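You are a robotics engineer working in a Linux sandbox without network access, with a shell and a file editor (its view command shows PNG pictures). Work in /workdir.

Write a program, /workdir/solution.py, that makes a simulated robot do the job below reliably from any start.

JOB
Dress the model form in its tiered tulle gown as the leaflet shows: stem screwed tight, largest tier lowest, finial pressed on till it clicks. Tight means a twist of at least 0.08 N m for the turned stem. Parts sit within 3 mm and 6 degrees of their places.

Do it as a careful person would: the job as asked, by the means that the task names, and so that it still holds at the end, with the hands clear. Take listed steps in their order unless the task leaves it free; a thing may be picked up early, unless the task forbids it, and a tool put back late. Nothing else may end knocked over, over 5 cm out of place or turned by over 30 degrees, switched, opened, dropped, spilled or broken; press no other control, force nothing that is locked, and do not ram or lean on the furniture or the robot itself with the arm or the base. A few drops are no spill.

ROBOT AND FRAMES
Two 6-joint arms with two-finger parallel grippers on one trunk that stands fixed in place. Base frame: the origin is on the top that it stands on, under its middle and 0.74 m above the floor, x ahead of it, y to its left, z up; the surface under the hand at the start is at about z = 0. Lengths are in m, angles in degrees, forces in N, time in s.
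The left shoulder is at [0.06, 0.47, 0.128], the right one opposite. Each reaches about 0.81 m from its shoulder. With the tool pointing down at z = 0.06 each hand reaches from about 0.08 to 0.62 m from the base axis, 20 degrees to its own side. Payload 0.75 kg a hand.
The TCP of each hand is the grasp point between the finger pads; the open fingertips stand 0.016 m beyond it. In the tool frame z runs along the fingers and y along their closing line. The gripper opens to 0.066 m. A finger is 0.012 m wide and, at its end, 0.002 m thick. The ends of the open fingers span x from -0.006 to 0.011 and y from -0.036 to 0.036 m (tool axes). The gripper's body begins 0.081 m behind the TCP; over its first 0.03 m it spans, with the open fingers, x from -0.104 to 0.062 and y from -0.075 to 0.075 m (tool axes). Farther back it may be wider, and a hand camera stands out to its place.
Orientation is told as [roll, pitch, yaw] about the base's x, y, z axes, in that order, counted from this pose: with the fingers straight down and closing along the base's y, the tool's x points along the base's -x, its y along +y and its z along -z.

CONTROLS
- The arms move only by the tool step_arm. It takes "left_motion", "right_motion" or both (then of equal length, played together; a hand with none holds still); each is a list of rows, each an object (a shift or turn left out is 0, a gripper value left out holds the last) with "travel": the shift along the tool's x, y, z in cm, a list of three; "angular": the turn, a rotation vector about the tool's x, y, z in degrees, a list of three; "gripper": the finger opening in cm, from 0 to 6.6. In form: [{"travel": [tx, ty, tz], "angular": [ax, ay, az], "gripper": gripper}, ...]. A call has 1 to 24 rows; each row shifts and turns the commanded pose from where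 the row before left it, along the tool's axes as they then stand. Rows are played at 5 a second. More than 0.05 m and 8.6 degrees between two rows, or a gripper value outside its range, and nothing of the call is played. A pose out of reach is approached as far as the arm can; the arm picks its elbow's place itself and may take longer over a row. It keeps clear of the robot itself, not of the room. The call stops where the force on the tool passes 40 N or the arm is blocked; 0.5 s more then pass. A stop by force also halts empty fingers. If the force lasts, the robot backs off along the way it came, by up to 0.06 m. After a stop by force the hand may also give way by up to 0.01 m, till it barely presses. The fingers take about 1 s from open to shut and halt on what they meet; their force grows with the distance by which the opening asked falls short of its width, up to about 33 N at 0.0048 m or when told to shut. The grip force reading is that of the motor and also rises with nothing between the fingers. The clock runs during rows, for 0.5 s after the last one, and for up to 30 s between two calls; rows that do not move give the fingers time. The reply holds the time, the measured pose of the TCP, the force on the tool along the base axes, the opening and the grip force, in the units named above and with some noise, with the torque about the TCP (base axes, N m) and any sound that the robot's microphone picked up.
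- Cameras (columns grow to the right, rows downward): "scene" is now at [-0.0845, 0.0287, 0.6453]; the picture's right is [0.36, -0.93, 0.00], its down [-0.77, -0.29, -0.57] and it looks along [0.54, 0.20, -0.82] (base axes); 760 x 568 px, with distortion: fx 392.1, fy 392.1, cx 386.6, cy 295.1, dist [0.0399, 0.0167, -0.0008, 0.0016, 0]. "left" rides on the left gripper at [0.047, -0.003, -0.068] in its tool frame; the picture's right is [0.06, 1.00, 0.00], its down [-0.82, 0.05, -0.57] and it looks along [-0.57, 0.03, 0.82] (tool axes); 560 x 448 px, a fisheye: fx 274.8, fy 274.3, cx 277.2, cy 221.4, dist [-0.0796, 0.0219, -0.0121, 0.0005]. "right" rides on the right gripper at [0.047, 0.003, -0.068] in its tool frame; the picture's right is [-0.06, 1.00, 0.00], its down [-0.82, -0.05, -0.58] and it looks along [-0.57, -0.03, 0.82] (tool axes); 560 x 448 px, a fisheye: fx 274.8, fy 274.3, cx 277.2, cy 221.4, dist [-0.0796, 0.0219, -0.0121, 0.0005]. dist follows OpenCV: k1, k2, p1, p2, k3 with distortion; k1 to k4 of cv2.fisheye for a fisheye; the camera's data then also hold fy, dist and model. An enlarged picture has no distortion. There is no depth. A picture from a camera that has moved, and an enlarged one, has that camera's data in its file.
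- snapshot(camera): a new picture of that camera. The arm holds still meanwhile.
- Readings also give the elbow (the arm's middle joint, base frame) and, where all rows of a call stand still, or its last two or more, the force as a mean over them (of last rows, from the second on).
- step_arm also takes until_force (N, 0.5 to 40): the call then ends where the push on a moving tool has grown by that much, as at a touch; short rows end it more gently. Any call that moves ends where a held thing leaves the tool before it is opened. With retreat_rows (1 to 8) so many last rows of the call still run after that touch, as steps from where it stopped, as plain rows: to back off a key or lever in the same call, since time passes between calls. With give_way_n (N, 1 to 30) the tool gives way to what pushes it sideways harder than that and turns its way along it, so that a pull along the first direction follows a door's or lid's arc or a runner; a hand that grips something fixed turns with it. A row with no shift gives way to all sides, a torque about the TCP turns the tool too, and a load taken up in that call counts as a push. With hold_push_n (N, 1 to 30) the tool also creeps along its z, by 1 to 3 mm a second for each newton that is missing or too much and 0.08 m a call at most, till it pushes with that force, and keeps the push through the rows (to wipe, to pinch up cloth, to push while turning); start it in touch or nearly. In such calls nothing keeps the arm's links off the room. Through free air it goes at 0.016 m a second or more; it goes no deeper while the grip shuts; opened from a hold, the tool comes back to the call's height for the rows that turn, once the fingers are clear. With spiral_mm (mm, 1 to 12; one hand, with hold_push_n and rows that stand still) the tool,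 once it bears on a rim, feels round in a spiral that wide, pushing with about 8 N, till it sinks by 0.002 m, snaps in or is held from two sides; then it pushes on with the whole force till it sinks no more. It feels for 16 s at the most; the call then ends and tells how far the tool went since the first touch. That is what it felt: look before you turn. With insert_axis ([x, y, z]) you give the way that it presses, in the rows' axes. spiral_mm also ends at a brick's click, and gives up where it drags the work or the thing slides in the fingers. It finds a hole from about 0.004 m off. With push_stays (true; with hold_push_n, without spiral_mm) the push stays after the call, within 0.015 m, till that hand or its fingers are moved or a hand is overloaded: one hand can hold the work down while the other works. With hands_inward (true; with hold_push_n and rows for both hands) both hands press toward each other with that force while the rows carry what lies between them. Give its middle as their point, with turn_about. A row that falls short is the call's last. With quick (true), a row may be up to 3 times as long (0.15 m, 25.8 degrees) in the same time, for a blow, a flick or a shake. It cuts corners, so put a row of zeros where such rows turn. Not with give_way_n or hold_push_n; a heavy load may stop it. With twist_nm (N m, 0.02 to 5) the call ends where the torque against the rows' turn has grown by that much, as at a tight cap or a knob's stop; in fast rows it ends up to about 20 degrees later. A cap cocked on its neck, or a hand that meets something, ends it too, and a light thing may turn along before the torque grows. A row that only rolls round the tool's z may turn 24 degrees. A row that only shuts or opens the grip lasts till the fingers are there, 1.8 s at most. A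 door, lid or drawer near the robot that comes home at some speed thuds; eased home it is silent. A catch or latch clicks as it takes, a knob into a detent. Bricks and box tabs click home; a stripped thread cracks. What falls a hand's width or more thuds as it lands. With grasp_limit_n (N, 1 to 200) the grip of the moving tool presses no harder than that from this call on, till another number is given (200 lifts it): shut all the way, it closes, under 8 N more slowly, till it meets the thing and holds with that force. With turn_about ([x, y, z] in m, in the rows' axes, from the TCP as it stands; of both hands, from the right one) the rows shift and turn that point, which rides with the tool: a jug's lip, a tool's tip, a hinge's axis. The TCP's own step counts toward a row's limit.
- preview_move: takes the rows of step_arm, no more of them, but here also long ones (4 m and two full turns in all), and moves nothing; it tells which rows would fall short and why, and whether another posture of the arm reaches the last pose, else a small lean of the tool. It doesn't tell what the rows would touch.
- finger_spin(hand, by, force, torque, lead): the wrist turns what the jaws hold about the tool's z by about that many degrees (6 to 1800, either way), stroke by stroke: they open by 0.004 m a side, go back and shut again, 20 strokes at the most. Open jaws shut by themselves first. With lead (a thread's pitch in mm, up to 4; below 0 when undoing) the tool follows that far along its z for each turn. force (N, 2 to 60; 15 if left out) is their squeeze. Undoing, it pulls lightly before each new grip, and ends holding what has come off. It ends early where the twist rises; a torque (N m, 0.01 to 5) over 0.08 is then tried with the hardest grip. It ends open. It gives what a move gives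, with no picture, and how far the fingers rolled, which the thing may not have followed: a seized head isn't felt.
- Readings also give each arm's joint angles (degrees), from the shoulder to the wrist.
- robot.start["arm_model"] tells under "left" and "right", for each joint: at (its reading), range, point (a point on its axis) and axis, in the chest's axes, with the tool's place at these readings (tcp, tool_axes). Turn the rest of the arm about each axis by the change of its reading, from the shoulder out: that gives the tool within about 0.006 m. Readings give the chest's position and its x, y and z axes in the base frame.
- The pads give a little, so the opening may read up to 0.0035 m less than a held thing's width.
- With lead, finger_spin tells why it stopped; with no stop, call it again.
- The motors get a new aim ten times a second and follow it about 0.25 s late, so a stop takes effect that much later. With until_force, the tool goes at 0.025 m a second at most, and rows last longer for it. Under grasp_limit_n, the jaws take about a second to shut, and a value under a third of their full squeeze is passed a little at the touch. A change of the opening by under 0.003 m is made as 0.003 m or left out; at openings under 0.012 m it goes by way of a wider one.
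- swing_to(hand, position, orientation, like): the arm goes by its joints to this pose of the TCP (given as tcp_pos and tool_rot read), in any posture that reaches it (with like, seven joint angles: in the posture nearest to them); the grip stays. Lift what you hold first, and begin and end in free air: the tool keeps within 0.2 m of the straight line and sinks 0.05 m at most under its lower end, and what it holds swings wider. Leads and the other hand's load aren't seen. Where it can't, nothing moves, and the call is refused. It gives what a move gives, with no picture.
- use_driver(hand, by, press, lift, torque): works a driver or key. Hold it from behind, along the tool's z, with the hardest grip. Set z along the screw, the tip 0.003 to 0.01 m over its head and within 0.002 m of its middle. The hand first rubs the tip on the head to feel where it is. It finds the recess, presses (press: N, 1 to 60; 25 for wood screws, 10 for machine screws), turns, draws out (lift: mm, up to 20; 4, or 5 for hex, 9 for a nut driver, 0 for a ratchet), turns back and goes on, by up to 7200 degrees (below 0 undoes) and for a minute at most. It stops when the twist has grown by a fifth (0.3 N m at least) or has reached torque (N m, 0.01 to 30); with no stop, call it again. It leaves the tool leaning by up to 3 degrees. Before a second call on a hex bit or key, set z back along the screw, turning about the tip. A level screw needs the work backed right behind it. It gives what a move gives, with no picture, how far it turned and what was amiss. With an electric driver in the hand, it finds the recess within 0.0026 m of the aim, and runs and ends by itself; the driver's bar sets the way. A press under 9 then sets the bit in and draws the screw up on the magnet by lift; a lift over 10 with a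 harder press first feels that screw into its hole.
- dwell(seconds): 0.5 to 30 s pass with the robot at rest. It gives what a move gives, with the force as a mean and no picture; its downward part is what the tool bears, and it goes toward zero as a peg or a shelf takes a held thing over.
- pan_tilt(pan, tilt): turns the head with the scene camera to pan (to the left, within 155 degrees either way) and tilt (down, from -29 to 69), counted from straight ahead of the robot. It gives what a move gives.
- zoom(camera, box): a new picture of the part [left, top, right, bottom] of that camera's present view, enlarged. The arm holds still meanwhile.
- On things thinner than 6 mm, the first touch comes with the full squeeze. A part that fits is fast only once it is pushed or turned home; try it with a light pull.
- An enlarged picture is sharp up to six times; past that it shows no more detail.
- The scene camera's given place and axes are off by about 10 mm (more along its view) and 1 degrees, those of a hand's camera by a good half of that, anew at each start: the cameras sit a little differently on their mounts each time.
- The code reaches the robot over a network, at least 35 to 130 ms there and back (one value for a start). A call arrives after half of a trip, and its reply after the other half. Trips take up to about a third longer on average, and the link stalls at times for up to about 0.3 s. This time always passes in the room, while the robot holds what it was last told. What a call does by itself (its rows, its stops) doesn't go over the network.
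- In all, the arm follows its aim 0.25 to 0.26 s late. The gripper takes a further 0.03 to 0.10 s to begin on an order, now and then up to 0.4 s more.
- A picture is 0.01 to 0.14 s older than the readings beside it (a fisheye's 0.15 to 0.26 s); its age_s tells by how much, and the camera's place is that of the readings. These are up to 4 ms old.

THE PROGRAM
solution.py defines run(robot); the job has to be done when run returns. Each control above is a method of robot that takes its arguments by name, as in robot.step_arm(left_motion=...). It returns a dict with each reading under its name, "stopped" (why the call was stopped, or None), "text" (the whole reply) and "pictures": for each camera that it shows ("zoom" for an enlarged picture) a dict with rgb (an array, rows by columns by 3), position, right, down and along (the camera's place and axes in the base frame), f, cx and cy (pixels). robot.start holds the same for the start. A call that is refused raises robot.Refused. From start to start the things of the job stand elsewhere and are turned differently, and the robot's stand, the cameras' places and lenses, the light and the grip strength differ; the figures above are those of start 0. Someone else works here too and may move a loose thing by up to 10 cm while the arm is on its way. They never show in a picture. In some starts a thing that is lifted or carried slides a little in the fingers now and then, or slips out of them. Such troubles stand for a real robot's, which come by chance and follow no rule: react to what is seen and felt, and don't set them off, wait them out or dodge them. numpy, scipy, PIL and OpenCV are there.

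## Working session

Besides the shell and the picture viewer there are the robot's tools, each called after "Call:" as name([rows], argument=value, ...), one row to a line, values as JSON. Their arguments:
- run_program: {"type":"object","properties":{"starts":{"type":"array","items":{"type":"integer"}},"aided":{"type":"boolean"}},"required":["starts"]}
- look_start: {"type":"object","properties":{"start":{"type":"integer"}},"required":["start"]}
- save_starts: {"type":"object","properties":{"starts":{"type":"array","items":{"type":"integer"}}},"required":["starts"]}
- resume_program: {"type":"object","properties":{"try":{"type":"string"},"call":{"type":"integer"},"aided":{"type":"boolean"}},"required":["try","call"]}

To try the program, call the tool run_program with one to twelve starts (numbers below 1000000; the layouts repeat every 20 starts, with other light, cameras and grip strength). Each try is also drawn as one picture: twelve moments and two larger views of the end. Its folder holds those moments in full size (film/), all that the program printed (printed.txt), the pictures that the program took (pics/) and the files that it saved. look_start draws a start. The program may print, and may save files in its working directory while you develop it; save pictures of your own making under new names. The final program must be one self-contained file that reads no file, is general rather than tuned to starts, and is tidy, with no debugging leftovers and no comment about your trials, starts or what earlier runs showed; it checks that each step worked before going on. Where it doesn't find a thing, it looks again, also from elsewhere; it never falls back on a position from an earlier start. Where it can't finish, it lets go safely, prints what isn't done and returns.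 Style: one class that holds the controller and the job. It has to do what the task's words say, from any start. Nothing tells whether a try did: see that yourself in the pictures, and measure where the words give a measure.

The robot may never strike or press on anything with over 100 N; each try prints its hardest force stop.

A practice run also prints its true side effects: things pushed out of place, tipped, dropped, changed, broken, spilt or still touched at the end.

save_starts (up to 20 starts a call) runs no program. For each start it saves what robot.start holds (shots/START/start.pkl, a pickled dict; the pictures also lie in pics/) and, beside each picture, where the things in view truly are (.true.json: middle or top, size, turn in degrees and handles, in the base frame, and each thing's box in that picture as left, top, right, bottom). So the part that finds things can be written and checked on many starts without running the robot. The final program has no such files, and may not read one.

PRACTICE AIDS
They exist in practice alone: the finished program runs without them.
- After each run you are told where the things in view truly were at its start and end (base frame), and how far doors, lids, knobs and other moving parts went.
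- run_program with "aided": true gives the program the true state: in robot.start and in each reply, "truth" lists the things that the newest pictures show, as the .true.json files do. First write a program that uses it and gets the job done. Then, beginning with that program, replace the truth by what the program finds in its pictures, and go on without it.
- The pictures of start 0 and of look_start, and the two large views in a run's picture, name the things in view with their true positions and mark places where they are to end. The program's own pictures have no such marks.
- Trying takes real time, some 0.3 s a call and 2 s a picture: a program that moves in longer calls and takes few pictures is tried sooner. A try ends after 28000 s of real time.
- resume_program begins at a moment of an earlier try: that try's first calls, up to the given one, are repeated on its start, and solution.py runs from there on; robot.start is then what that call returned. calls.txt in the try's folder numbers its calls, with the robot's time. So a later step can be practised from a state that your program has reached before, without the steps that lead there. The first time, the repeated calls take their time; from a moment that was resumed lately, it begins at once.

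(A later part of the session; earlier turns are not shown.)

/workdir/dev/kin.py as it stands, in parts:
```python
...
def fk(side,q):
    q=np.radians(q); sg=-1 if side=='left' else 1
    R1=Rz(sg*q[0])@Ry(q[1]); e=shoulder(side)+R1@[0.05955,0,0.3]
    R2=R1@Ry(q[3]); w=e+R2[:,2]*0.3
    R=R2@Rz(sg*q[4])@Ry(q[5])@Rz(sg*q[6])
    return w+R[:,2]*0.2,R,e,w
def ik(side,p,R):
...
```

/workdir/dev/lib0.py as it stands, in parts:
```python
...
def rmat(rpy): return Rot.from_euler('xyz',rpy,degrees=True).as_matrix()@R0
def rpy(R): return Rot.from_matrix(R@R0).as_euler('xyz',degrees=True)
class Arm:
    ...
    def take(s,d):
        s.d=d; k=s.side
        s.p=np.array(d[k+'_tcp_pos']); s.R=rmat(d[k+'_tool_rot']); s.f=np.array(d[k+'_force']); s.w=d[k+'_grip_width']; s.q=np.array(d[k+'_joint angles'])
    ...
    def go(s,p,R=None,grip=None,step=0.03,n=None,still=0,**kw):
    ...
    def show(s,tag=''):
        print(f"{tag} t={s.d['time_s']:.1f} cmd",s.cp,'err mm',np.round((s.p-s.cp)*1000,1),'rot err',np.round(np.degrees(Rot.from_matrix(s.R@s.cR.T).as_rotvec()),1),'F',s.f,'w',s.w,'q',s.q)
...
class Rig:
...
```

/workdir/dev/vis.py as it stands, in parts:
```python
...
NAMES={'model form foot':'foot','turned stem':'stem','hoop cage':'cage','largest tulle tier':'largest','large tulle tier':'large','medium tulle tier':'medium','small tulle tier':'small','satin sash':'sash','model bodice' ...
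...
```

View /workdir/start0/pics/000_scene.png

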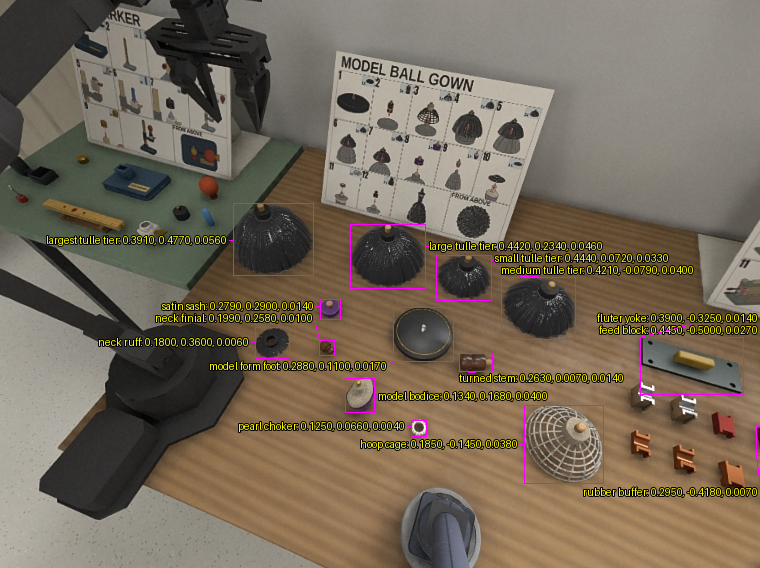

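```bash
cd /workdir; cat dev/logmont.py; cat dev/tab.py; python3 - <<'EOF'
import json,glob,sys,numpy as np,pickle
sys.path.insert(0,'dev')
from vis import NAMES
for s in range(20):
    T={}
    for f in glob.glob(f'shots/{s}/pics/*.true.json')+glob.glob(f'shots/{s}/*.true.json'):
        d=json.load(open(f)); d=d if isinstance(d,list) else d.get('things',d)
        for t in d:
            T[t['name']]=t
    P={NAMES[n]:t for n,t in T.items() if n in NAMES}
    f=np.array(P['foot']['centre'][:2])
    gaps=sorted((round((np.linalg.norm(np.array(t['centre'][:2])-f)-max(t['size'][:2])/2)*1000),n) for n,t in P.items() if n!='foot')
    rl=lambda p:np.hypot(p[0]-.06,p[1]-.47); rr=lambda p:np.hypot(p[0]-.06,p[1]+.47)
    print(s,len(P),f,'rL %.2f rR %.2f'%(rl(f),rr(f)),gaps[:3],'far:',[(n,round(rl(t['centre']),2),round(rr(t['centre']),2)) for n,t in P.items() if rl(t['centre'])>0.55])
EOF
```

```text
import pickle,sys,numpy as np,cv2
def sheet(ims,out,cols,w,labels=None):
    h=int(w*max(i.shape[0]/i.shape[1] for i in ims)); rows=(len(ims)+cols-1)//cols
    M=np.zeros((rows*h,cols*w,3),np.uint8)
    for k,im in enumerate(ims):
        im=cv2.resize(np.ascontiguousarray(im),(w,int(w*im.shape[0]/im.shape[1])),interpolation=cv2.INTER_AREA if w<=im.shape[1] else cv2.INTER_CUBIC)
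        if labels: cv2.putText(im,str(labels[k]),(3,14),0,0.45,(255,255,0),1,cv2.LINE_AA)
        M[(k//cols)*h:(k//cols)*h+im.shape[0],(k%cols)*w:(k%cols+1)*w]=im
    cv2.imwrite(out,M[...,::-1])
if __name__=='__main__':
    L=pickle.load(open(sys.argv[1],'rb')); idx=eval(sys.argv[2]); idx=[i for i in idx if i<len(L)]
    sheet([L[i]['pic']['rgb'] for i in idx],sys.argv[5] if len(sys.argv)>5 else '/workdir/view/a.png',int(sys.argv[3]),int(sys.argv[4]),[f"{i} {L[i]['cam']} {L[i]['tag']}" for i in idx])
import json,pickle,numpy as np
T={}
for s in range(20):
    d={}
    for c in('scene','left','right'):
        for t in json.load(open(f'shots/{s}/pics/000_{c}.true.json'))['things']: d[t['name']]=t
    T[s]=d
names=['model form foot','turned stem','hoop cage','largest tulle tier','large tulle tier','medium tulle tier','small tulle tier','satin sash','model bodice','neck ruff','pearl choker','neck finial']
for n in names:
    print(n, {tuple(T[s][n]['size']) for s in T if n in T[s]})
    print('  '+' | '.join(f"{s}:{T[s][n]['centre'][0]:.3f},{T[s][n]['centre'][1]:.3f},y{T[s][n]['yaw']:.0f}"+(f",t{T[s][n]['tilt']}" if T[s][n]['tilt'] else '') if n in T[s] else f'{s}:--' for s in T))
print({n for s in T for n in T[s]}-set(names))
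for s in range(20):
    d=pickle.load(open(f'shots/{s}/start.pkl','rb'))
    p=d['pictures']['scene']
    print(s,d['left_tcp_pos'],d['left_tool_rot'],d['right_tcp_pos'],d['right_tool_rot'],d['head pan, tilt'],np.round(p['position'],3),p['f'],d['arm_model']['left']['point'][1],d['chest position'],d['pictures']['left']['f'])
0 12 [0.288 0.11 ] rL 0.43 rR 0.62 [(92, 'stem'), (110, 'small'), (123, 'large')] far: [('cage', np.float64(0.63), np.float64(0.35)), ('medium', np.float64(0.66), np.float64(0.53)), ('small', np.float64(0.55), np.float64(0.66))]
1 12 [0.241 0.108] rL 0.40 rR 0.61 [(98, 'small'), (111, 'choker'), (116, 'bodice')] far: [('medium', np.float64(0.67), np.float64(0.51))]
2 12 [0.196 0.177] rL 0.32 rR 0.66 [(102, 'sash'), (132, 'choker'), (146, 'stem')] far: [('cage', np.float64(0.56), np.float64(0.51)), ('medium', np.float64(0.74), np.float64(0.58)), ('small', np.float64(0.56), np.float64(0.68))]
3 12 [0.273 0.075] rL 0.45 rR 0.59 [(94, 'small'), (107, 'stem'), (111, 'choker')] far: [('cage', np.float64(0.63), np.float64(0.4)), ('medium', np.float64(0.75), np.float64(0.52)), ('small', np.float64(0.56), np.float64(0.62))]
4 12 [0.317 0.054] rL 0.49 rR 0.58 [(90, 'small'), (112, 'cage'), (119, 'large')] far: [('medium', np.float64(0.66), np.float64(0.42)), ('small', np.float64(0.56), np.float64(0.68))]
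5 12 [0.079 0.225] rL 0.25 rR 0.70 [(96, 'stem'), (142, 'ruff'), (169, 'bodice')] far: [('cage', np.float64(0.57), np.float64(0.41)), ('medium', np.float64(0.74), np.float64(0.51)), ('small', np.float64(0.6), np.float64(0.6)), ('choker', np.float64(0.55), np.float64(0.53))]
6 12 [0.271 0.069] rL 0.45 rR 0.58 [(104, 'sash'), (139, 'small'), (143, 'choker')] far: [('cage', np.float64(0.64), np.float64(0.35)), ('medium', np.float64(0.72), np.float64(0.48)), ('choker', np.float64(0.59), np.float64(0.58))]
7 12 [ 0.231 -0.031] rL 0.53 rR 0.47 [(74, 'cage'), (137, 'medium'), (150, 'choker')] far: [('cage', np.float64(0.65), np.float64(0.35)), ('medium', np.float64(0.68), np.float64(0.5)), ('small', np.float64(0.55), np.float64(0.64))]
8 12 [0.31  0.155] rL 0.40 rR 0.67 [(94, 'small'), (106, 'finial'), (109, 'choker')] far: [('medium', np.float64(0.6), np.float64(0.57))]
9 12 [0.327 0.033] rL 0.51 rR 0.57 [(91, 'stem'), (95, 'small'), (137, 'bodice')] far: [('cage', np.float64(0.57), np.float64(0.38)), ('medium', np.float64(0.76), np.float64(0.51)), ('small', np.float64(0.56), np.float64(0.68)), ('choker', np.float64(0.67), np.float64(0.38))]
10 12 [0.3   0.095] rL 0.45 rR 0.61 [(95, 'small'), (138, 'choker'), (138, 'large')] far: [('cage', np.float64(0.6), np.float64(0.37)), ('medium', np.float64(0.66), np.float64(0.49))]
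11 12 [0.325 0.122] rL 0.44 rR 0.65 [(83, 'small'), (119, 'sash'), (136, 'medium')] far: [('medium', np.float64(0.62), np.float64(0.49))]
12 12 [0.314 0.013] rL 0.52 rR 0.55 [(110, 'small'), (111, 'cage'), (118, 'medium')] far: [('medium', np.float64(0.7), np.float64(0.46)), ('small', np.float64(0.56), np.float64(0.68))]
13 12 [0.304 0.102] rL 0.44 rR 0.62 [(105, 'choker'), (113, 'small'), (125, 'large')] far: [('cage', np.float64(0.6), np.float64(0.44)), ('medium', np.float64(0.74), np.float64(0.53)), ('small', np.float64(0.58), np.float64(0.65))]
14 12 [0.338 0.088] rL 0.47 rR 0.62 [(76, 'small'), (121, 'large'), (127, 'medium')] far: [('cage', np.float64(0.57), np.float64(0.4)), ('medium', np.float64(0.66), np.float64(0.52)), ('small', np.float64(0.56), np.float64(0.68))]
15 12 [0.3  0.08] rL 0.46 rR 0.60 [(91, 'choker'), (91, 'small'), (133, 'stem')] far: [('cage', np.float64(0.58), np.float64(0.4)), ('medium', np.float64(0.66), np.float64(0.54))]
16 12 [0.322 0.076] rL 0.47 rR 0.61 [(87, 'small'), (99, 'choker'), (124, 'large')] far: [('cage', np.float64(0.62), np.float64(0.34)), ('medium', np.float64(0.72), np.float64(0.52)), ('small', np.float64(0.56), np.float64(0.68))]
17 12 [0.284 0.057] rL 0.47 rR 0.57 [(75, 'choker'), (88, 'small'), (137, 'cage')] far: [('cage', np.float64(0.62), np.float64(0.38)), ('medium', np.float64(0.7), np.float64(0.48)), ('small', np.float64(0.55), np.float64(0.64))]
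18 12 [0.282 0.074] rL 0.45 rR 0.59 [(94, 'bodice'), (110, 'small'), (128, 'ruff')] far: [('cage', np.float64(0.61), np.float64(0.38)), ('medium', np.float64(0.7), np.float64(0.45))]
19 12 [0.32  0.072] rL 0.48 rR 0.60 [(78, 'small'), (92, 'stem'), (124, 'choker')] far: [('cage', np.float64(0.6), np.float64(0.4)), ('medium', np.float64(0.69), np.float64(0.51)), ('small', np.float64(0.57), np.float64(0.66))]
```

```bash
cd /workdir; cat > dev/e5.py <<'EOF'
import sys; sys.path.insert(0,'/workdir/dev')
from lib0 import *
import kin
def run(robot):
    G=Rig(robot); log=[]
    a=G.A['left']
    for P in ([0.3,0.15,0.25],[0.25,0.35,0.2]):
        a.go(P,rmat([0,0,-50]),still=3)
        q0=kin.ik('left',a.cp,a.cR)
        seq=[0,1.5,1.5,1.5,1.3,1.1,.9,.7,.5,.3,.1,-.1,-.3,-.5,-.7,-1,-1.5,-1.5,-1.3,-1.1,-.9,-.7,-.5,-.3,-.1,.1,.3,.5,.7,1,1.5,0,0,0]
        for s in seq:
            qc=q0+s*np.array([1,1,0,1,1,1,1]); p,R,_,_=kin.fk('left',qc); a.go(p,R,n=1,still=0)
            log.append((a.d['time_s'],qc,a.q.copy(),a.f.copy(),a.p.copy(),a.R.copy()))
        for i in range(3):
            a.take(robot.dwell(seconds=3)); log.append((a.d['time_s'],qc,a.q.copy(),a.f.copy(),a.p.copy(),a.R.copy()))
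    d=robot.swing_to(hand='left',position=[0.3,0.15,0.25],orientation=[0,0,-50]); print(d['text'])
    a.take(d); a.cp=np.array([0.3,0.15,0.25]); a.cR=rmat([0,0,-50]); a.show('swing'); a.go(a.cp,still=3); a.show()
    a.go(a.cp+[0,0,0.03],still=3); a.show(); a.go(a.cp-[0,0,0.03],still=3); a.show()
    print(robot.preview_move(left_motion=[{'travel':[0,0,1]}])['text'])
    pickle.dump(log,open('fr.pkl','wb'))
EOF
cp dev/e5.py solution.py
```

```text
(no output)
```

Call:
run_program(starts=[0,3], aided=true)

```text
start 0: the program ran to its end; ended at 88 s after 81 calls; force stops 0; side effects: none; picture: runs/008_start0/film.png
truly, at the start (base frame, m): model form foot middle [0.288, 0.11, 0.017], turned -93.0 degrees; hoop cage middle [0.185, -0.145, 0.038], turned 103.0 degrees; largest tulle tier middle [0.391, 0.477, 0.056], turned -140.0 degrees; large tulle tier middle [0.442, 0.234, 0.046], turned 90.0 degrees; medium tulle tier middle [0.421, -0.079, 0.04], turned -79.0 degrees; small tulle tier middle [0.444, 0.072, 0.033], turned 84.0 degrees; satin sash middle [0.279, 0.29, 0.014], turned 141.0 degrees; model bodice middle [0.134, 0.168, 0.04], turned 169.0 degrees; neck ruff middle [0.18, 0.36, 0.006], turned 26.0 degrees; pearl choker middle [0.125, 0.066, 0.004], turned -38.0 degrees; turned stem middle [0.263, 0.007, 0.014], turned 19.0 degrees; neck finial middle [0.199, 0.258, 0.01], turned -110.0 degrees; feed block middle [0.445, -0.5, 0.027], turned -90.0 degrees; rubber buffer middle [0.295, -0.418, 0.007], turned -90.0 degrees; thumb nut middle [0.445, -0.595, 0.008], turned 90.0 degrees; fluter yoke middle [0.39, -0.325, 0.014], turned -90.0 degrees
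truly, at the end (base frame, m): model form foot middle [0.288, 0.11, 0.017], turned -93.0 degrees; hoop cage middle [0.185, -0.145, 0.038], turned 103.0 degrees; largest tulle tier middle [0.391, 0.477, 0.056], turned -140.0 degrees; large tulle tier middle [0.442, 0.234, 0.046], turned 90.0 degrees; medium tulle tier middle [0.421, -0.079, 0.04], turned -79.0 degrees; small tulle tier middle [0.444, 0.072, 0.033], turned 84.0 degrees; satin sash middle [0.279, 0.29, 0.014], turned 141.0 degrees; model bodice middle [0.134, 0.168, 0.04], turned 169.0 degrees; neck ruff middle [0.18, 0.36, 0.006], turned 26.0 degrees; pearl choker middle [0.125, 0.066, 0.004], turned -38.0 degrees; turned stem middle [0.263, 0.007, 0.014], turned 19.0 degrees; neck finial middle [0.199, 0.258, 0.01], turned -110.0 degrees; feed block middle [0.445, -0.5, 0.027], turned -90.0 degrees; rubber buffer middle [0.295, -0.418, 0.007], turned -90.0 degrees; thumb nut middle [0.445, -0.595, 0.008], turned 90.0 degrees; fluter yoke middle [0.39, -0.325, 0.014], turned -90.0 degrees
time_s: 83.0
left_tcp_pos: [0.3009, 0.1528, 0.2446]
left_tool_rot: [0.2, 0.7, -50.0]
left_force: [-2.7, 3.0, -2.7]
left_ft_torque: [-0.05, -0.11, -0.01]
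left_grip_width: 0.0659
left_finger_force: 0.1
left_joint angles: [52.9, 8.3, 0.0, 76.4, -0.2, 96.1, 2.8]
left_elbow: [0.122, 0.3889, 0.416]
right_tcp_pos: [0.396, -0.4694, 0.2036]
right_tool_rot: [-0.2, 0.5, 0.4]
right_force: [0.4, 0.4, -0.8]
right_ft_torque: [0.02, 0.03, 0.01]
right_grip_width: 0.0659
right_finger_force: 0.1
right_joint angles: [0.2, -3.9, 0.0, 99.2, -0.2, 85.3, -0.2]
right_elbow: [0.0988, -0.4701, 0.4309]
chest position: [-0.0001, -0.0, 0.1279]
chest axes: [[1.0, 0.0, 0.0], [0.0, 1.0, 0.0], [0.0, 0.0, 1.0]]
head pan, tilt: [20.8, 55.0]
swing t=83.0 cmd [0.3  0.15 0.25] err mm [ 0.9  2.8 -5.4] rot err [ 0.7  0.3 -0. ] F [-2.7  3.  -2.7] w 0.0659 q [52.9  8.3  0.  76.4 -0.2 96.1  2.8]
 t=84.4 cmd [0.3  0.15 0.25] err mm [ 0.8  2.1 -5.6] rot err [ 0.7  0.4 -0. ] F [-2.1  3.6 -1.7] w 0.0659 q [53.   8.4  0.  76.2 -0.2 96.2  2.9]
 t=86.0 cmd [0.3  0.15 0.28] err mm [ 0.9  1.5 -4.5] rot err [ 0.7  0.4 -0. ] F [-1.8  3.  -3.5] w 0.0659 q [ 53.    9.5   0.   68.8  -0.2 102.5   2.9]
 t=87.6 cmd [0.3  0.15 0.25] err mm [ 2.2 -0.5 -7.5] rot err [ 1.2  0.6 -0. ] F [ 1.4 -1.2  2.2] w 0.0659 q [53.   9.4  0.  75.3 -0.2 96.7  2.9]
every row is in reach

start 3: the program ran to its end; ended at 93 s after 81 calls; force stops 0; side effects: none; picture: runs/008_start3/film.png
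truly, at the start (base frame, m): model form foot middle [0.273, 0.075, 0.017], turned -2.0 degrees; hoop cage middle [0.269, -0.127, 0.038], turned -45.0 degrees; largest tulle tier middle [0.386, 0.451, 0.056], turned 89.0 degrees; large tulle tier middle [0.44, 0.255, 0.046], turned 90.0 degrees; medium tulle tier middle [0.47, -0.157, 0.04], turned 106.0 degrees; small tulle tier middle [0.413, 0.036, 0.033], turned 65.0 degrees; satin sash middle [0.189, 0.306, 0.014], turned -99.0 degrees; model bodice middle [0.247, 0.428, 0.04], turned -16.0 degrees; neck ruff middle [0.294, 0.269, 0.006], turned -112.0 degrees; pearl choker middle [0.153, 0.047, 0.004], turned -27.0 degrees; turned stem middle [0.316, 0.188, 0.014], turned -135.0 degrees; neck finial middle [0.209, 0.246, 0.01], turned -149.0 degrees; feed block middle [0.445, -0.5, 0.027], turned -90.0 degrees; rubber buffer middle [0.295, -0.418, 0.007], turned -90.0 degrees; thumb nut middle [0.445, -0.595, 0.008], turned 90.0 degrees; fluter yoke middle [0.39, -0.325, 0.014], turned -90.0 degrees
truly, at the end (base frame, m): model form foot middle [0.273, 0.075, 0.017], turned -2.0 degrees; hoop cage middle [0.269, -0.127, 0.038], turned -45.0 degrees; largest tulle tier middle [0.386, 0.451, 0.056], turned 89.0 degrees; large tulle tier middle [0.44, 0.255, 0.046], turned 90.0 degrees; medium tulle tier middle [0.47, -0.157, 0.04], turned 106.0 degrees; small tulle tier middle [0.413, 0.036, 0.033], turned 65.0 degrees; satin sash middle [0.189, 0.306, 0.014], turned -99.0 degrees; model bodice middle [0.247, 0.428, 0.04], turned -16.0 degrees; neck ruff middle [0.294, 0.269, 0.006], turned -112.0 degrees; pearl choker middle [0.153, 0.047, 0.004], turned -27.0 degrees; turned stem middle [0.316, 0.188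, 0.014], turned -135.0 degrees; neck finial middle [0.209, 0.246, 0.01], turned -149.0 degrees; feed block middle [0.445, -0.5, 0.027], turned -90.0 degrees; rubber buffer middle [0.295, -0.418, 0.007], turned -90.0 degrees; thumb nut middle [0.445, -0.595, 0.008], turned 90.0 degrees; fluter yoke middle [0.39, -0.325, 0.014], turned -90.0 degrees
time_s: 88.2
left_tcp_pos: [0.3003, 0.1528, 0.2449]
left_tool_rot: [-0.1, 0.6, -50.0]
left_force: [-2.1, 2.1, -2.4]
left_ft_torque: [-0.06, -0.05, -0.04]
left_grip_width: 0.0661
left_finger_force: 0.0
left_joint angles: [52.8, 8.2, 0.0, 76.4, 0.1, 96.0, 2.8]
left_elbow: [0.1211, 0.3892, 0.417]
right_tcp_pos: [0.3957, -0.4702, 0.2043]
right_tool_rot: [0.0, 0.6, 0.2]
right_force: [0.2, -0.1, 0.6]
right_ft_torque: [0.01, 0.02, 0.0]
right_grip_width: 0.0661
right_finger_force: 0.0
right_joint angles: [0.0, -3.9, 0.0, 99.1, 0.0, 85.4, -0.3]
right_elbow: [0.099, -0.4699, 0.431]
chest position: [-0.0001, -0.0, 0.1281]
chest axes: [[1.0, 0.0, 0.0], [0.0, 1.0, 0.0], [0.0, 0.0, 1.0]]
head pan, tilt: [9.5, 57.1]
swing t=88.2 cmd [0.3  0.15 0.25] err mm [ 0.3  2.8 -5.1] rot err [0.4 0.5 0. ] F [-2.1  2.1 -2.4] w 0.0661 q [52.8  8.2  0.  76.4  0.1 96.   2.8]
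 t=89.6 cmd [0.3  0.15 0.25] err mm [-0.3  1.6 -4.8] rot err [0.5 0.4 0. ] F [-2.5  2.8 -2.1] w 0.0661 q [53.   8.3  0.  76.2  0.  96.1  3. ]
 t=91.3 cmd [0.3  0.15 0.28] err mm [-0.1  0.6 -4.8] rot err [0.5 0.4 0. ] F [-2.   3.5 -2.7] w 0.0661 q [ 53.1   9.4   0.   68.9   0.  102.3   3. ]
 t=92.9 cmd [0.3  0.15 0.25] err mm [ 1.2 -1.  -8. ] rot err [ 1.   0.8 -0. ] F [ 1.4 -2.2  2.4] w 0.0661 q [53.1  9.4  0.  75.4  0.  96.6  3. ]
every row is in reach
```

```bash
cd /workdir; python3 - <<'EOF'
import pickle,sys,numpy as np
sys.path.insert(0,'dev'); import kin
np.set_printoptions(precision=2,suppress=True,linewidth=200)
for s in (0,3):
    L=pickle.load(open(f'runs/008_start{s}/fr.pkl','rb'))
    print('start',s)
    for part in ((L[:37],L[37:]) if s==0 else (L[:37],)):
      q0=part[0][1]
      for t,qc,q,f,p,R in part:
        qq=kin.ik('left',p,R)
        print('%.1f %5.2f'%(t,(qc-q0)[0]),np.delete(qq-q0,2),'lag',np.delete(qc-qq,2),f)
d=pickle.load(open('shots/0/start.pkl','rb')); print({k:v for k,v in d['pictures']['left'].items() if k!='rgb'}); print(d['left_tool_rot'],d['left_joint angles'],d.keys())
EOF
```

```text
start 0
4.2  0.00 [ 0.18  0.07  0.42 -0.47  0.03  0.32] lag [-0.18 -0.07 -0.42  0.47 -0.03 -0.32] [-2.3  2.7 -1.6]
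4.9  1.50 [1.57 1.5  1.14 0.61 1.12 1.54] lag [-0.07 -0.    0.36  0.89  0.38 -0.04] [0.5 0.1 0.8]
5.7  1.50 [1.58 1.53 1.2  0.73 1.22 1.57] lag [-0.08 -0.03  0.3   0.77  0.28 -0.07] [0.  1.  1.3]
6.5  1.50 [1.59 1.59 1.17 0.74 1.3  1.58] lag [-0.09 -0.09  0.33  0.76  0.2  -0.08] [-0.1  0.9 -0.2]
7.3  1.30 [1.6  1.68 1.16 0.74 1.31 1.59] lag [-0.3  -0.38  0.14  0.56 -0.01 -0.29] [-1.1  1.1 -0.8]
8.1  1.10 [1.58 1.67 1.17 0.63 1.22 1.55] lag [-0.48 -0.57 -0.07  0.47 -0.12 -0.45] [ 0.5 -1.2  0.8]
8.9  0.90 [1.36 1.67 1.17 0.6  1.03 1.33] lag [-0.46 -0.77 -0.27  0.3  -0.13 -0.43] [-0.7  0.5 -1.7]
9.7  0.70 [1.16 1.68 1.13 0.29 0.98 1.19] lag [-0.46 -0.98 -0.43  0.41 -0.28 -0.49] [-0.3  1.  -1.4]
10.4  0.50 [1.   1.67 0.97 0.05 0.77 1.1 ] lag [-0.5  -1.17 -0.47  0.45 -0.27 -0.6 ] [-0.8  0.7 -1.4]
11.2  0.30 [ 0.81  1.65  0.89 -0.09  0.48  0.89] lag [-0.51 -1.35 -0.59  0.39 -0.18 -0.59] [-0.4  0.1 -1.1]
12.0  0.10 [ 0.54  1.69  0.64 -0.22  0.5   0.61] lag [-0.44 -1.59 -0.54  0.32 -0.4  -0.51] [-0.8 -0.1 -1.5]
12.8 -0.10 [ 0.42  1.62  0.41 -0.57  0.11  0.45] lag [-0.52 -1.72 -0.51  0.47 -0.21 -0.55] [ 0.5  0.2 -0.2]
13.7 -0.30 [ 0.06  1.52  0.03 -0.62 -0.01  0.09] lag [-0.36 -1.82 -0.33  0.32 -0.29 -0.39] [ 0.3 -1.1 -0.2]
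14.4 -0.50 [ 0.06  1.36 -0.12 -1.14 -0.08  0.03] lag [-0.56 -1.86 -0.38  0.64 -0.42 -0.53] [-0.9 -1.  -1.7]
15.2 -0.70 [-0.32  1.03 -0.17 -1.08 -0.4  -0.33] lag [-0.38 -1.73 -0.53  0.38 -0.3  -0.37] [ 0.6 -0.5 -0.7]
16.0 -1.00 [-0.53  0.72 -0.4  -1.43 -0.65 -0.47] lag [-0.47 -1.72 -0.6   0.43 -0.35 -0.53] [-0.4 -0.6 -1.7]
16.8 -1.50 [-0.92  0.31 -0.99 -2.08 -1.04 -0.92] lag [-0.58 -1.81 -0.51  0.58 -0.46 -0.58] [-0.2 -0.7 -2.6]
17.6 -1.50 [-0.94  0.22 -0.98 -2.09 -1.06 -0.93] lag [-0.56 -1.72 -0.52  0.59 -0.44 -0.57] [-0.4 -0.1 -1.2]
18.4 -1.30 [-0.94  0.07 -1.03 -2.   -1.27 -0.92] lag [-0.36 -1.37 -0.27  0.7  -0.03 -0.38] [ 1.4 -1.8 -0.2]
19.1 -1.10 [-0.83  0.04 -0.85 -2.01 -1.41 -0.81] lag [-0.27 -1.14 -0.25  0.91  0.31 -0.29] [ 3.4 -2.8  2.2]
19.9 -0.90 [-0.7   0.02 -0.87 -1.7  -1.07 -0.66] lag [-0.2  -0.92 -0.03  0.8   0.17 -0.24] [ 1.6 -0.1 -0.7]
20.7 -0.70 [-0.44  0.04 -0.91 -1.6  -0.86 -0.4 ] lag [-0.26 -0.74  0.21  0.9   0.16 -0.3 ] [ 2.6 -1.8  1.2]
21.5 -0.50 [-0.34  0.07 -0.84 -1.18 -0.57 -0.26] lag [-0.16 -0.57  0.34  0.68  0.07 -0.24] [ 0.2 -1.3  0.5]
22.3 -0.30 [-0.07 -0.01 -0.31 -1.16 -0.61 -0.08] lag [-0.23 -0.29  0.01  0.86  0.31 -0.22] [ 0.7 -0.5  0.3]
23.1 -0.10 [ 0.08  0.   -0.36 -0.83 -0.09  0.09] lag [-0.18 -0.1   0.26  0.73 -0.01 -0.19] [-0.1  0.9 -0.4]
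23.9  0.10 [ 0.18 -0.04 -0.02 -0.51 -0.01  0.22] lag [-0.08  0.14  0.12  0.61  0.11 -0.12] [0.6 0.2 0.2]
24.6  0.30 [ 0.59 -0.03  0.4  -0.48 -0.04  0.54] lag [-0.29  0.33 -0.1   0.78  0.34 -0.24] [ 1.4 -1.1  1. ]
25.4  0.50 [ 0.66  0.17  0.64 -0.23  0.3   0.63] lag [-0.16  0.33 -0.14  0.73  0.2  -0.13] [-1.   1.4 -0.8]
26.2  0.70 [0.77 0.34 0.67 0.   0.49 0.77] lag [-0.07  0.36  0.03  0.7   0.21 -0.07] [-0.4  0.5  0.3]
27.0  1.00 [1.07 0.58 0.96 0.27 0.75 1.1 ] lag [-0.07  0.42  0.04  0.73  0.25 -0.1 ] [0.5 0.4 0.3]
27.8  1.50 [1.38 0.95 1.56 0.9  1.13 1.49] lag [ 0.12  0.55 -0.06  0.6   0.37  0.01] [0.2 0.6 1.2]
28.6  0.00 [ 0.5   1.07  0.11 -0.48  0.75  0.44] lag [-0.5  -1.07 -0.11  0.48 -0.75 -0.44] [-0.9  1.1 -1.1]
29.4  0.00 [ 0.53  1.04  0.01 -0.59  0.78  0.55] lag [-0.53 -1.04 -0.01  0.59 -0.78 -0.55] [-0.7  1.  -2.8]
30.2  0.00 [ 0.51  1.    0.01 -0.59  0.73  0.53] lag [-0.51 -1.   -0.01  0.59 -0.73 -0.53] [-0.7  2.  -2.2]
33.8  0.00 [ 0.43  1.02 -0.15 -0.61  0.67  0.45] lag [-0.43 -1.02  0.15  0.61 -0.67 -0.45] [ 0.1  0.6 -0.7]
37.3  0.00 [ 0.4   0.96 -0.29 -0.62  0.67  0.42] lag [-0.4  -0.96  0.29  0.62 -0.67 -0.42] [-0.6  0.5 -1.1]
40.9  0.00 [ 0.38  0.92 -0.31 -0.63  0.63  0.4 ] lag [-0.38 -0.92  0.31  0.63 -0.63 -0.4 ] [-0.8 -0.2  0. ]
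44.5  0.00 [ 0.61  0.63 -0.43 -0.49  0.39  0.75] lag [-0.61 -0.63  0.43  0.49 -0.39 -0.75] [ 1.9 -2.2  1.6]
45.2  1.50 [1.51 0.69 1.11 0.94 1.39 1.38] lag [-0.01  0.81  0.39  0.56  0.11  0.12] [ 0.  -0.2  0.5]
46.0  1.50 [1.74 0.7  1.33 1.   1.38 1.61] lag [-0.24  0.8   0.17  0.5   0.12 -0.11] [ 0.1 -0.4  1.3]
46.8  1.50 [1.76 0.69 1.36 1.   1.36 1.62] lag [-0.26  0.81  0.14  0.5   0.14 -0.12] [-0.5 -0.4  0.7]
47.6  1.30 [1.78 0.8  1.4  0.94 1.41 1.65] lag [-0.48  0.5  -0.1   0.36 -0.11 -0.35] [-1.3 -0.2 -0.1]
48.4  1.10 [1.4  0.86 1.39 0.92 1.36 1.27] lag [-0.3   0.24 -0.29  0.18 -0.26 -0.17] [-1.4  0.9 -0.9]
49.1  0.90 [1.19 0.86 1.34 0.68 1.14 1.07] lag [-0.29  0.04 -0.44  0.22 -0.24 -0.17] [-0.9  0.6 -1.3]
49.9  0.70 [0.96 0.86 1.32 0.47 0.78 0.95] lag [-0.26 -0.16 -0.62  0.23 -0.08 -0.25] [-1.   0.1 -1.5]
50.7  0.50 [0.91 0.88 1.16 0.21 0.74 0.91] lag [-0.41 -0.38 -0.66  0.29 -0.24 -0.41] [-1.5 -0.5 -1.6]
51.5  0.30 [0.29 0.79 1.03 0.2  0.55 0.39] lag [ 0.01 -0.49 -0.73  0.1  -0.25 -0.09] [ 0.4  0.  -1.2]
52.3  0.10 [ 0.28  0.47  0.91 -0.1   0.27  0.4 ] lag [-0.18 -0.37 -0.81  0.2  -0.17 -0.3 ] [-0.1 -0.3 -1.8]
53.0 -0.10 [ 0.21  0.12  0.64 -0.46  0.04  0.35] lag [-0.31 -0.22 -0.74  0.36 -0.14 -0.45] [ 0.4  0.9 -1.8]
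53.8 -0.30 [-0.2  -0.06  0.43 -0.44  0.01 -0.06] lag [-0.1  -0.24 -0.73  0.14 -0.31 -0.24] [ 0.3 -0.6 -1.4]
54.6 -0.50 [-0.32 -0.18  0.27 -0.73 -0.43 -0.15] lag [-0.18 -0.32 -0.77  0.23 -0.07 -0.35] [-0.8  0.3 -1.7]
55.4 -0.70 [-0.4  -0.22 -0.19 -0.86 -0.5  -0.22] lag [-0.3  -0.48 -0.51  0.16 -0.2  -0.48] [-0.7 -0.6 -2.6]
56.2 -1.00 [-0.89 -0.52 -0.28 -1.14 -0.85 -0.68] lag [-0.11 -0.48 -0.72  0.14 -0.15 -0.32] [ 0.9 -1.5 -2.1]
57.0 -1.50 [-1.51 -0.96 -0.79 -1.65 -1.39 -1.72] lag [ 0.01 -0.54 -0.71  0.15 -0.11  0.22] [ 0.7 -0.2 -1.4]
57.8 -1.50 [-1.61 -1.02 -0.89 -1.83 -1.3  -1.91] lag [ 0.11 -0.48 -0.61  0.33 -0.2   0.41] [-0.7 -0.5 -1.3]
58.5 -1.30 [-1.47 -1.1  -0.9  -1.81 -1.29 -1.67] lag [ 0.17 -0.2  -0.4   0.51 -0.01  0.37] [ 0.2  0.7 -1. ]
59.3 -1.10 [-1.14 -1.05 -0.93 -1.45 -1.17 -1.28] lag [ 0.04 -0.05 -0.17  0.35  0.07  0.18] [ 0.  -0.9 -2. ]
60.1 -0.90 [-1.28 -1.08 -0.97 -1.13 -1.1  -1.45] lag [0.38 0.18 0.07 0.23 0.2  0.55] [ 0.6 -0.5  1. ]
60.9 -0.70 [-0.72 -1.14 -0.7  -1.22 -1.1  -0.89] lag [0.02 0.44 0.   0.52 0.4  0.19] [ 1.1 -0.8  1.1]
61.7 -0.50 [-0.67 -1.11 -0.59 -0.91 -0.93 -0.87] lag [0.17 0.61 0.09 0.41 0.43 0.37] [0.9 0.6 1.4]
62.5 -0.30 [-0.01 -1.1  -0.45 -0.96 -0.66 -0.32] lag [-0.29  0.8   0.15  0.66  0.36  0.02] [-0.2  0.5  1.4]
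63.3 -0.10 [ 0.04 -0.74 -0.2  -0.62 -0.41 -0.1 ] lag [-0.14  0.64  0.1   0.52  0.31 -0.  ] [ 0.6 -0.3  0.5]
64.3  0.10 [ 0.33 -0.55 -0.06 -0.58 -0.2   0.18] lag [-0.23  0.65  0.16  0.68  0.3  -0.08] [0.7 0.  1.5]
65.0  0.30 [ 0.33 -0.16  0.01 -0.16  0.    0.25] lag [-0.03  0.46  0.29  0.46  0.3   0.05] [-0.4  0.6  0.7]
65.8  0.50 [ 0.56 -0.12  0.2  -0.09  0.2   0.47] lag [-0.06  0.62  0.3   0.59  0.3   0.03] [0.7 0.5 2. ]
66.6  0.70 [0.61 0.18 0.25 0.24 0.48 0.5 ] lag [0.09 0.52 0.45 0.46 0.22 0.2 ] [0.7 0.4 2. ]
67.4  1.00 [1.21 0.39 0.57 0.28 0.9  1.1 ] lag [-0.21  0.61  0.43  0.72  0.1  -0.1 ] [ 0.7 -0.1  1.2]
68.2  1.50 [1.63 0.85 1.07 0.82 1.34 1.41] lag [-0.13  0.65  0.43  0.68  0.16  0.09] [-0.2  0.3  0.4]
69.1  0.00 [ 0.76  0.63  0.31 -0.37  0.62  0.7 ] lag [-0.76 -0.63 -0.31  0.37 -0.62 -0.7 ] [-0.7  0.1 -1.3]
69.9  0.00 [ 0.58  0.55  0.23 -0.51  0.53  0.52] lag [-0.58 -0.55 -0.23  0.51 -0.53 -0.52] [-0.7 -0.9 -1.1]
70.7  0.00 [ 0.57  0.56  0.16 -0.51  0.58  0.51] lag [-0.57 -0.56 -0.16  0.51 -0.58 -0.51] [-0.6 -0.6 -0.5]
74.2  0.00 [ 0.57  0.54  0.   -0.55  0.54  0.51] lag [-0.57 -0.54 -0.    0.55 -0.54 -0.51] [ 0.  -0.5 -0.3]
77.8  0.00 [ 0.45  0.51 -0.09 -0.49  0.48  0.49] lag [-0.45 -0.51  0.09  0.49 -0.48 -0.49] [ 1.  -0.8 -1.3]
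81.4  0.00 [ 0.46  0.38 -0.09 -0.53  0.39  0.5 ] lag [-0.46 -0.38  0.09  0.53 -0.39 -0.5 ] [ 1.3 -0.4 -0.5]
start 3
4.2  0.00 [-0.01 -0.28  0.07 -0.6   0.34  0.22] lag [ 0.01  0.28 -0.07  0.6  -0.34 -0.22] [-2.3  2.9 -1.9]
5.1  1.50 [1.39 1.18 0.98 0.78 1.49 1.19] lag [0.11 0.32 0.52 0.72 0.01 0.31] [1.2 0.4 0.9]
6.0  1.50 [1.5  1.37 1.07 0.81 1.52 1.31] lag [-0.    0.13  0.43  0.69 -0.02  0.19] [0.7 0.  1.3]
6.8  1.50 [1.5  1.41 1.05 0.82 1.59 1.31] lag [-0.    0.09  0.45  0.68 -0.09  0.19] [0.6 1.  0.3]
7.7  1.30 [1.5  1.37 1.15 0.71 1.54 1.29] lag [-0.2  -0.07  0.15  0.59 -0.24  0.01] [-1.   1.   0.3]
8.5  1.10 [1.46 1.32 1.28 0.71 1.45 1.25] lag [-0.36 -0.22 -0.18  0.39 -0.35 -0.15] [0.  0.4 0.7]
9.4  0.90 [1.37 1.37 1.18 0.39 1.32 1.12] lag [-0.47 -0.47 -0.28  0.51 -0.42 -0.22] [-1.6  2.  -0.3]
10.2  0.70 [1.2  1.38 1.02 0.04 0.91 1.  ] lag [-0.5  -0.68 -0.32  0.66 -0.21 -0.3 ] [0.5 1.  0.2]
11.1  0.50 [0.89 1.41 1.   0.01 0.8  0.69] lag [-0.39 -0.91 -0.5   0.49 -0.3  -0.19] [-2.   1.6 -1.7]
11.9  0.30 [ 0.72  1.42  0.65 -0.21  0.86  0.59] lag [-0.42 -1.12 -0.35  0.51 -0.56 -0.29] [-0.6  2.  -2. ]
12.8  0.10 [ 0.53  1.39  0.61 -0.35  0.52  0.38] lag [-0.43 -1.29 -0.51  0.45 -0.42 -0.28] [-0.4  0.1 -2.2]
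13.7 -0.10 [ 0.4   1.33  0.3  -0.39  0.3   0.25] lag [-0.5  -1.43 -0.4   0.29 -0.4  -0.35] [-0.9  0.5 -1.3]
14.5 -0.30 [ 0.26  1.38  0.11 -1.01  0.17  0.14] lag [-0.56 -1.68 -0.41  0.71 -0.47 -0.44] [-0.5 -0.4 -0.7]
15.3 -0.50 [-0.04  1.38 -0.22 -1.04  0.1  -0.16] lag [-0.46 -1.88 -0.28  0.54 -0.6  -0.34] [ 0.5  0.2 -1.7]
16.2 -0.70 [-0.15  1.27 -0.56 -1.29 -0.25 -0.39] lag [-0.55 -1.97 -0.14  0.59 -0.45 -0.31] [-0.5  0.3 -1.8]
17.0 -1.00 [-0.5   1.12 -1.   -1.52 -0.25 -0.76] lag [-0.5  -2.12  0.    0.52 -0.75 -0.24] [ 1.  -1.1 -1.6]
17.9 -1.50 [-0.94  0.44 -1.39 -2.08 -0.88 -1.24] lag [-0.56 -1.94 -0.11  0.58 -0.62 -0.26] [-0.4 -1.5 -0.7]
18.8 -1.50 [-0.95  0.37 -1.4  -2.09 -1.09 -1.25] lag [-0.55 -1.87 -0.1   0.59 -0.41 -0.25] [ 0.  -1.4 -1.2]
19.6 -1.30 [-0.95  0.33 -1.43 -2.09 -1.23 -1.24] lag [-0.35 -1.63  0.13  0.79 -0.07 -0.06] [ 1.4 -1.4 -0.6]
20.5 -1.10 [-0.94  0.28 -1.36 -1.89 -1.15 -1.21] lag [-0.16 -1.38  0.26  0.79  0.05  0.11] [ 2.2 -2.3 -0.2]
21.4 -0.90 [-0.84  0.29 -1.36 -1.58 -0.78 -1.09] lag [-0.06 -1.19  0.46  0.68 -0.12  0.19] [ 0.4 -0.8  0.3]
22.2 -0.70 [-0.55  0.27 -0.92 -1.27 -0.7  -0.78] lag [-0.15 -0.97  0.22  0.57 -0.    0.08] [ 1.3 -2.8  1.4]
23.1 -0.50 [-0.14  0.25 -0.9  -1.37 -0.59 -0.48] lag [-0.36 -0.75  0.4   0.87  0.09 -0.02] [ 0.6 -1.1  1. ]
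23.9 -0.30 [-0.08  0.21 -0.36 -1.24 -0.59 -0.4 ] lag [-0.22 -0.51  0.06  0.94  0.29  0.1 ] [ 2.1 -0.8  1.7]
24.8 -0.10 [ 0.2   0.29 -0.3  -1.13 -0.33 -0.12] lag [-0.3  -0.39  0.2   1.03  0.23  0.02] [ 1.7 -1.6  0.7]
25.7  0.10 [ 0.32  0.19  0.01 -0.69  0.03  0.04] lag [-0.22 -0.09  0.09  0.79  0.07  0.06] [ 1.2 -1.5  1.6]
26.5  0.30 [ 0.66  0.28  0.31 -0.66  0.16  0.39] lag [-0.36  0.02 -0.01  0.96  0.14 -0.09] [-0.1  0.2  0.9]
27.4  0.50 [ 0.67  0.24  0.41 -0.14  0.36  0.35] lag [-0.17  0.26  0.09  0.64  0.14  0.15] [ 0.4 -0.2 -0.1]
28.2  0.70 [0.71 0.61 0.55 0.02 0.75 0.51] lag [-0.01  0.09  0.15  0.68 -0.05  0.19] [0.1 1.6 0.3]
29.1  1.00 [1.12 1.   0.57 0.19 1.02 0.94] lag [-0.12 -0.    0.43  0.81 -0.02  0.06] [-0.8  0.3  0.1]
30.0  1.50 [1.78 1.25 1.32 0.53 1.4  1.54] lag [-0.28  0.25  0.18  0.97  0.1  -0.04] [ 1.3 -0.2  1.1]
30.9  0.00 [ 0.46  1.22  0.72 -0.47  0.29  0.21] lag [-0.46 -1.22 -0.72  0.47 -0.29 -0.21] [-0.3  1.4 -1.2]
31.7  0.00 [ 0.37  1.27  0.54 -0.48  0.32  0.11] lag [-0.37 -1.27 -0.54  0.48 -0.32 -0.11] [-0.1  1.2 -1.7]
32.5  0.00 [ 0.36  1.21  0.55 -0.49  0.26  0.1 ] lag [-0.36 -1.21 -0.55  0.49 -0.26 -0.1 ] [-0.4  0.9 -0.9]
36.2  0.00 [ 0.36  1.2   0.34 -0.5   0.29  0.1 ] lag [-0.36 -1.2  -0.34  0.5  -0.29 -0.1 ] [ 0.1 -0.5 -0.4]
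39.8  0.00 [ 0.35  1.11  0.33 -0.51  0.2   0.09] lag [-0.35 -1.11 -0.33  0.51 -0.2  -0.09] [-0.5  0.4 -1.2]
43.4  0.00 [ 0.32  1.09  0.18 -0.51  0.27  0.16] lag [-0.32 -1.09 -0.18  0.51 -0.27 -0.16] [-0.5  0.3 -0.2]
{'position': array([0.32, 0.44, 0.38]), 'right': array([-0.06,  1.  , -0.  ]), 'down': array([0.82, 0.05, 0.57]), 'along': array([ 0.57,  0.03, -0.82]), 'f': 274.8, 'cx': 277.2, 'cy': 221.4, 'fy': 274.3, 'dist': array([-0.08,  0.02, -0.01,  0.  ]), 'model': 'fisheye', 'age_s': 0.226}
[0.0, 0.4, 0.0] [5.8, -7.9, 0.0, 82.0, 0.1, 106.3, 5.9] dict_keys(['stopped', 'text', 'time_s', 'left_tcp_pos', 'left_tool_rot', 'left_force', 'left_ft_torque', 'left_grip_width', 'left_finger_force', 'left_joint angles', 'left_elbow', 'right_tcp_pos', 'right_tool_rot', 'right_force', 'right_ft_torque', 'right_grip_width', 'right_finger_force', 'right_joint angles', 'right_elbow', 'chest position', 'chest axes', 'head pan, tilt', 'pictures', 'arm_model'])
```

```bash
cd /workdir; cat > dev/e5.py <<'EOF'
import sys; sys.path.insert(0,'/workdir/dev')
from lib0 import *
import kin
def run(robot):
    G=Rig(robot); log=[]
    a=G.A['left']
    a.go([0.46,0.47,0.2],rmat([0,0,0]),still=3)
    def rec(tag): log.append((tag,a.d['time_s'],a.cp.copy(),a.p.copy(),rpy(a.R),a.f.copy()))
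    for tag,dp,n,kw in (('y.01',[0,1e-5,0],10,{}),('y.3',[0,3e-4,0],25,{}),('y1',[0,1e-3,0],12,{}),('y1still',[0,1e-3,0],12,dict(still=2)),('y1n4',[0,1e-3,0],12,dict(n=4)),('y3',[0,3e-3,0],10,{}),('z-1',[0,0,-1e-3],25,{}),('z-3',[0,0,-3e-3],10,{}),('x1',[1e-3,0,0],20,{}),('y-1u',[0,-1e-3,0],14,dict(until_force=20))):
        for i in range(n): a.go(a.cp+dp,**kw); rec(tag)
    pickle.dump(log,open('fr.pkl','wb'))
EOF
cp dev/e5.py solution.py
```

```text
(no output)
```

Call:
run_program(starts=[0], aided=true)

```text
start 0: the program ran to its end; ended at 133 s after 151 calls; force stops 0; side effects: none; picture: runs/009_start0/film.png
truly, at the start (base frame, m): model form foot middle [0.288, 0.11, 0.017], turned -93.0 degrees; hoop cage middle [0.185, -0.145, 0.038], turned 103.0 degrees; largest tulle tier middle [0.391, 0.477, 0.056], turned -140.0 degrees; large tulle tier middle [0.442, 0.234, 0.046], turned 90.0 degrees; medium tulle tier middle [0.421, -0.079, 0.04], turned -79.0 degrees; small tulle tier middle [0.444, 0.072, 0.033], turned 84.0 degrees; satin sash middle [0.279, 0.29, 0.014], turned 141.0 degrees; model bodice middle [0.134, 0.168, 0.04], turned 169.0 degrees; neck ruff middle [0.18, 0.36, 0.006], turned 26.0 degrees; pearl choker middle [0.125, 0.066, 0.004], turned -38.0 degrees; turned stem middle [0.263, 0.007, 0.014], turned 19.0 degrees; neck finial middle [0.199, 0.258, 0.01], turned -110.0 degrees; feed block middle [0.445, -0.5, 0.027], turned -90.0 degrees; rubber buffer middle [0.295, -0.418, 0.007], turned -90.0 degrees; thumb nut middle [0.445, -0.595, 0.008], turned 90.0 degrees; fluter yoke middle [0.39, -0.325, 0.014], turned -90.0 degrees
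truly, at the end (base frame, m): model form foot middle [0.288, 0.11, 0.017], turned -93.0 degrees; hoop cage middle [0.185, -0.145, 0.038], turned 103.0 degrees; largest tulle tier middle [0.391, 0.477, 0.056], turned -140.0 degrees; large tulle tier middle [0.442, 0.234, 0.046], turned 90.0 degrees; medium tulle tier middle [0.421, -0.079, 0.04], turned -79.0 degrees; small tulle tier middle [0.444, 0.072, 0.033], turned 84.0 degrees; satin sash middle [0.279, 0.29, 0.014], turned 141.0 degrees; model bodice middle [0.134, 0.168, 0.04], turned 169.0 degrees; neck ruff middle [0.18, 0.36, 0.006], turned 26.0 degrees; pearl choker middle [0.125, 0.066, 0.004], turned -38.0 degrees; turned stem middle [0.263, 0.007, 0.014], turned 19.0 degrees; neck finial middle [0.199, 0.258, 0.01], turned -110.0 degrees; chalk cartridge middle [0.395, 0.635, 0.022], turned 90.0 degrees; feed block middle [0.445, -0.5, 0.027], turned -90.0 degrees; puffer ball middle [0.475, 0.685, 0.025], turned 90.0 degrees; rubber buffer middle [0.295, -0.418, 0.007], turned -90.0 degrees
```

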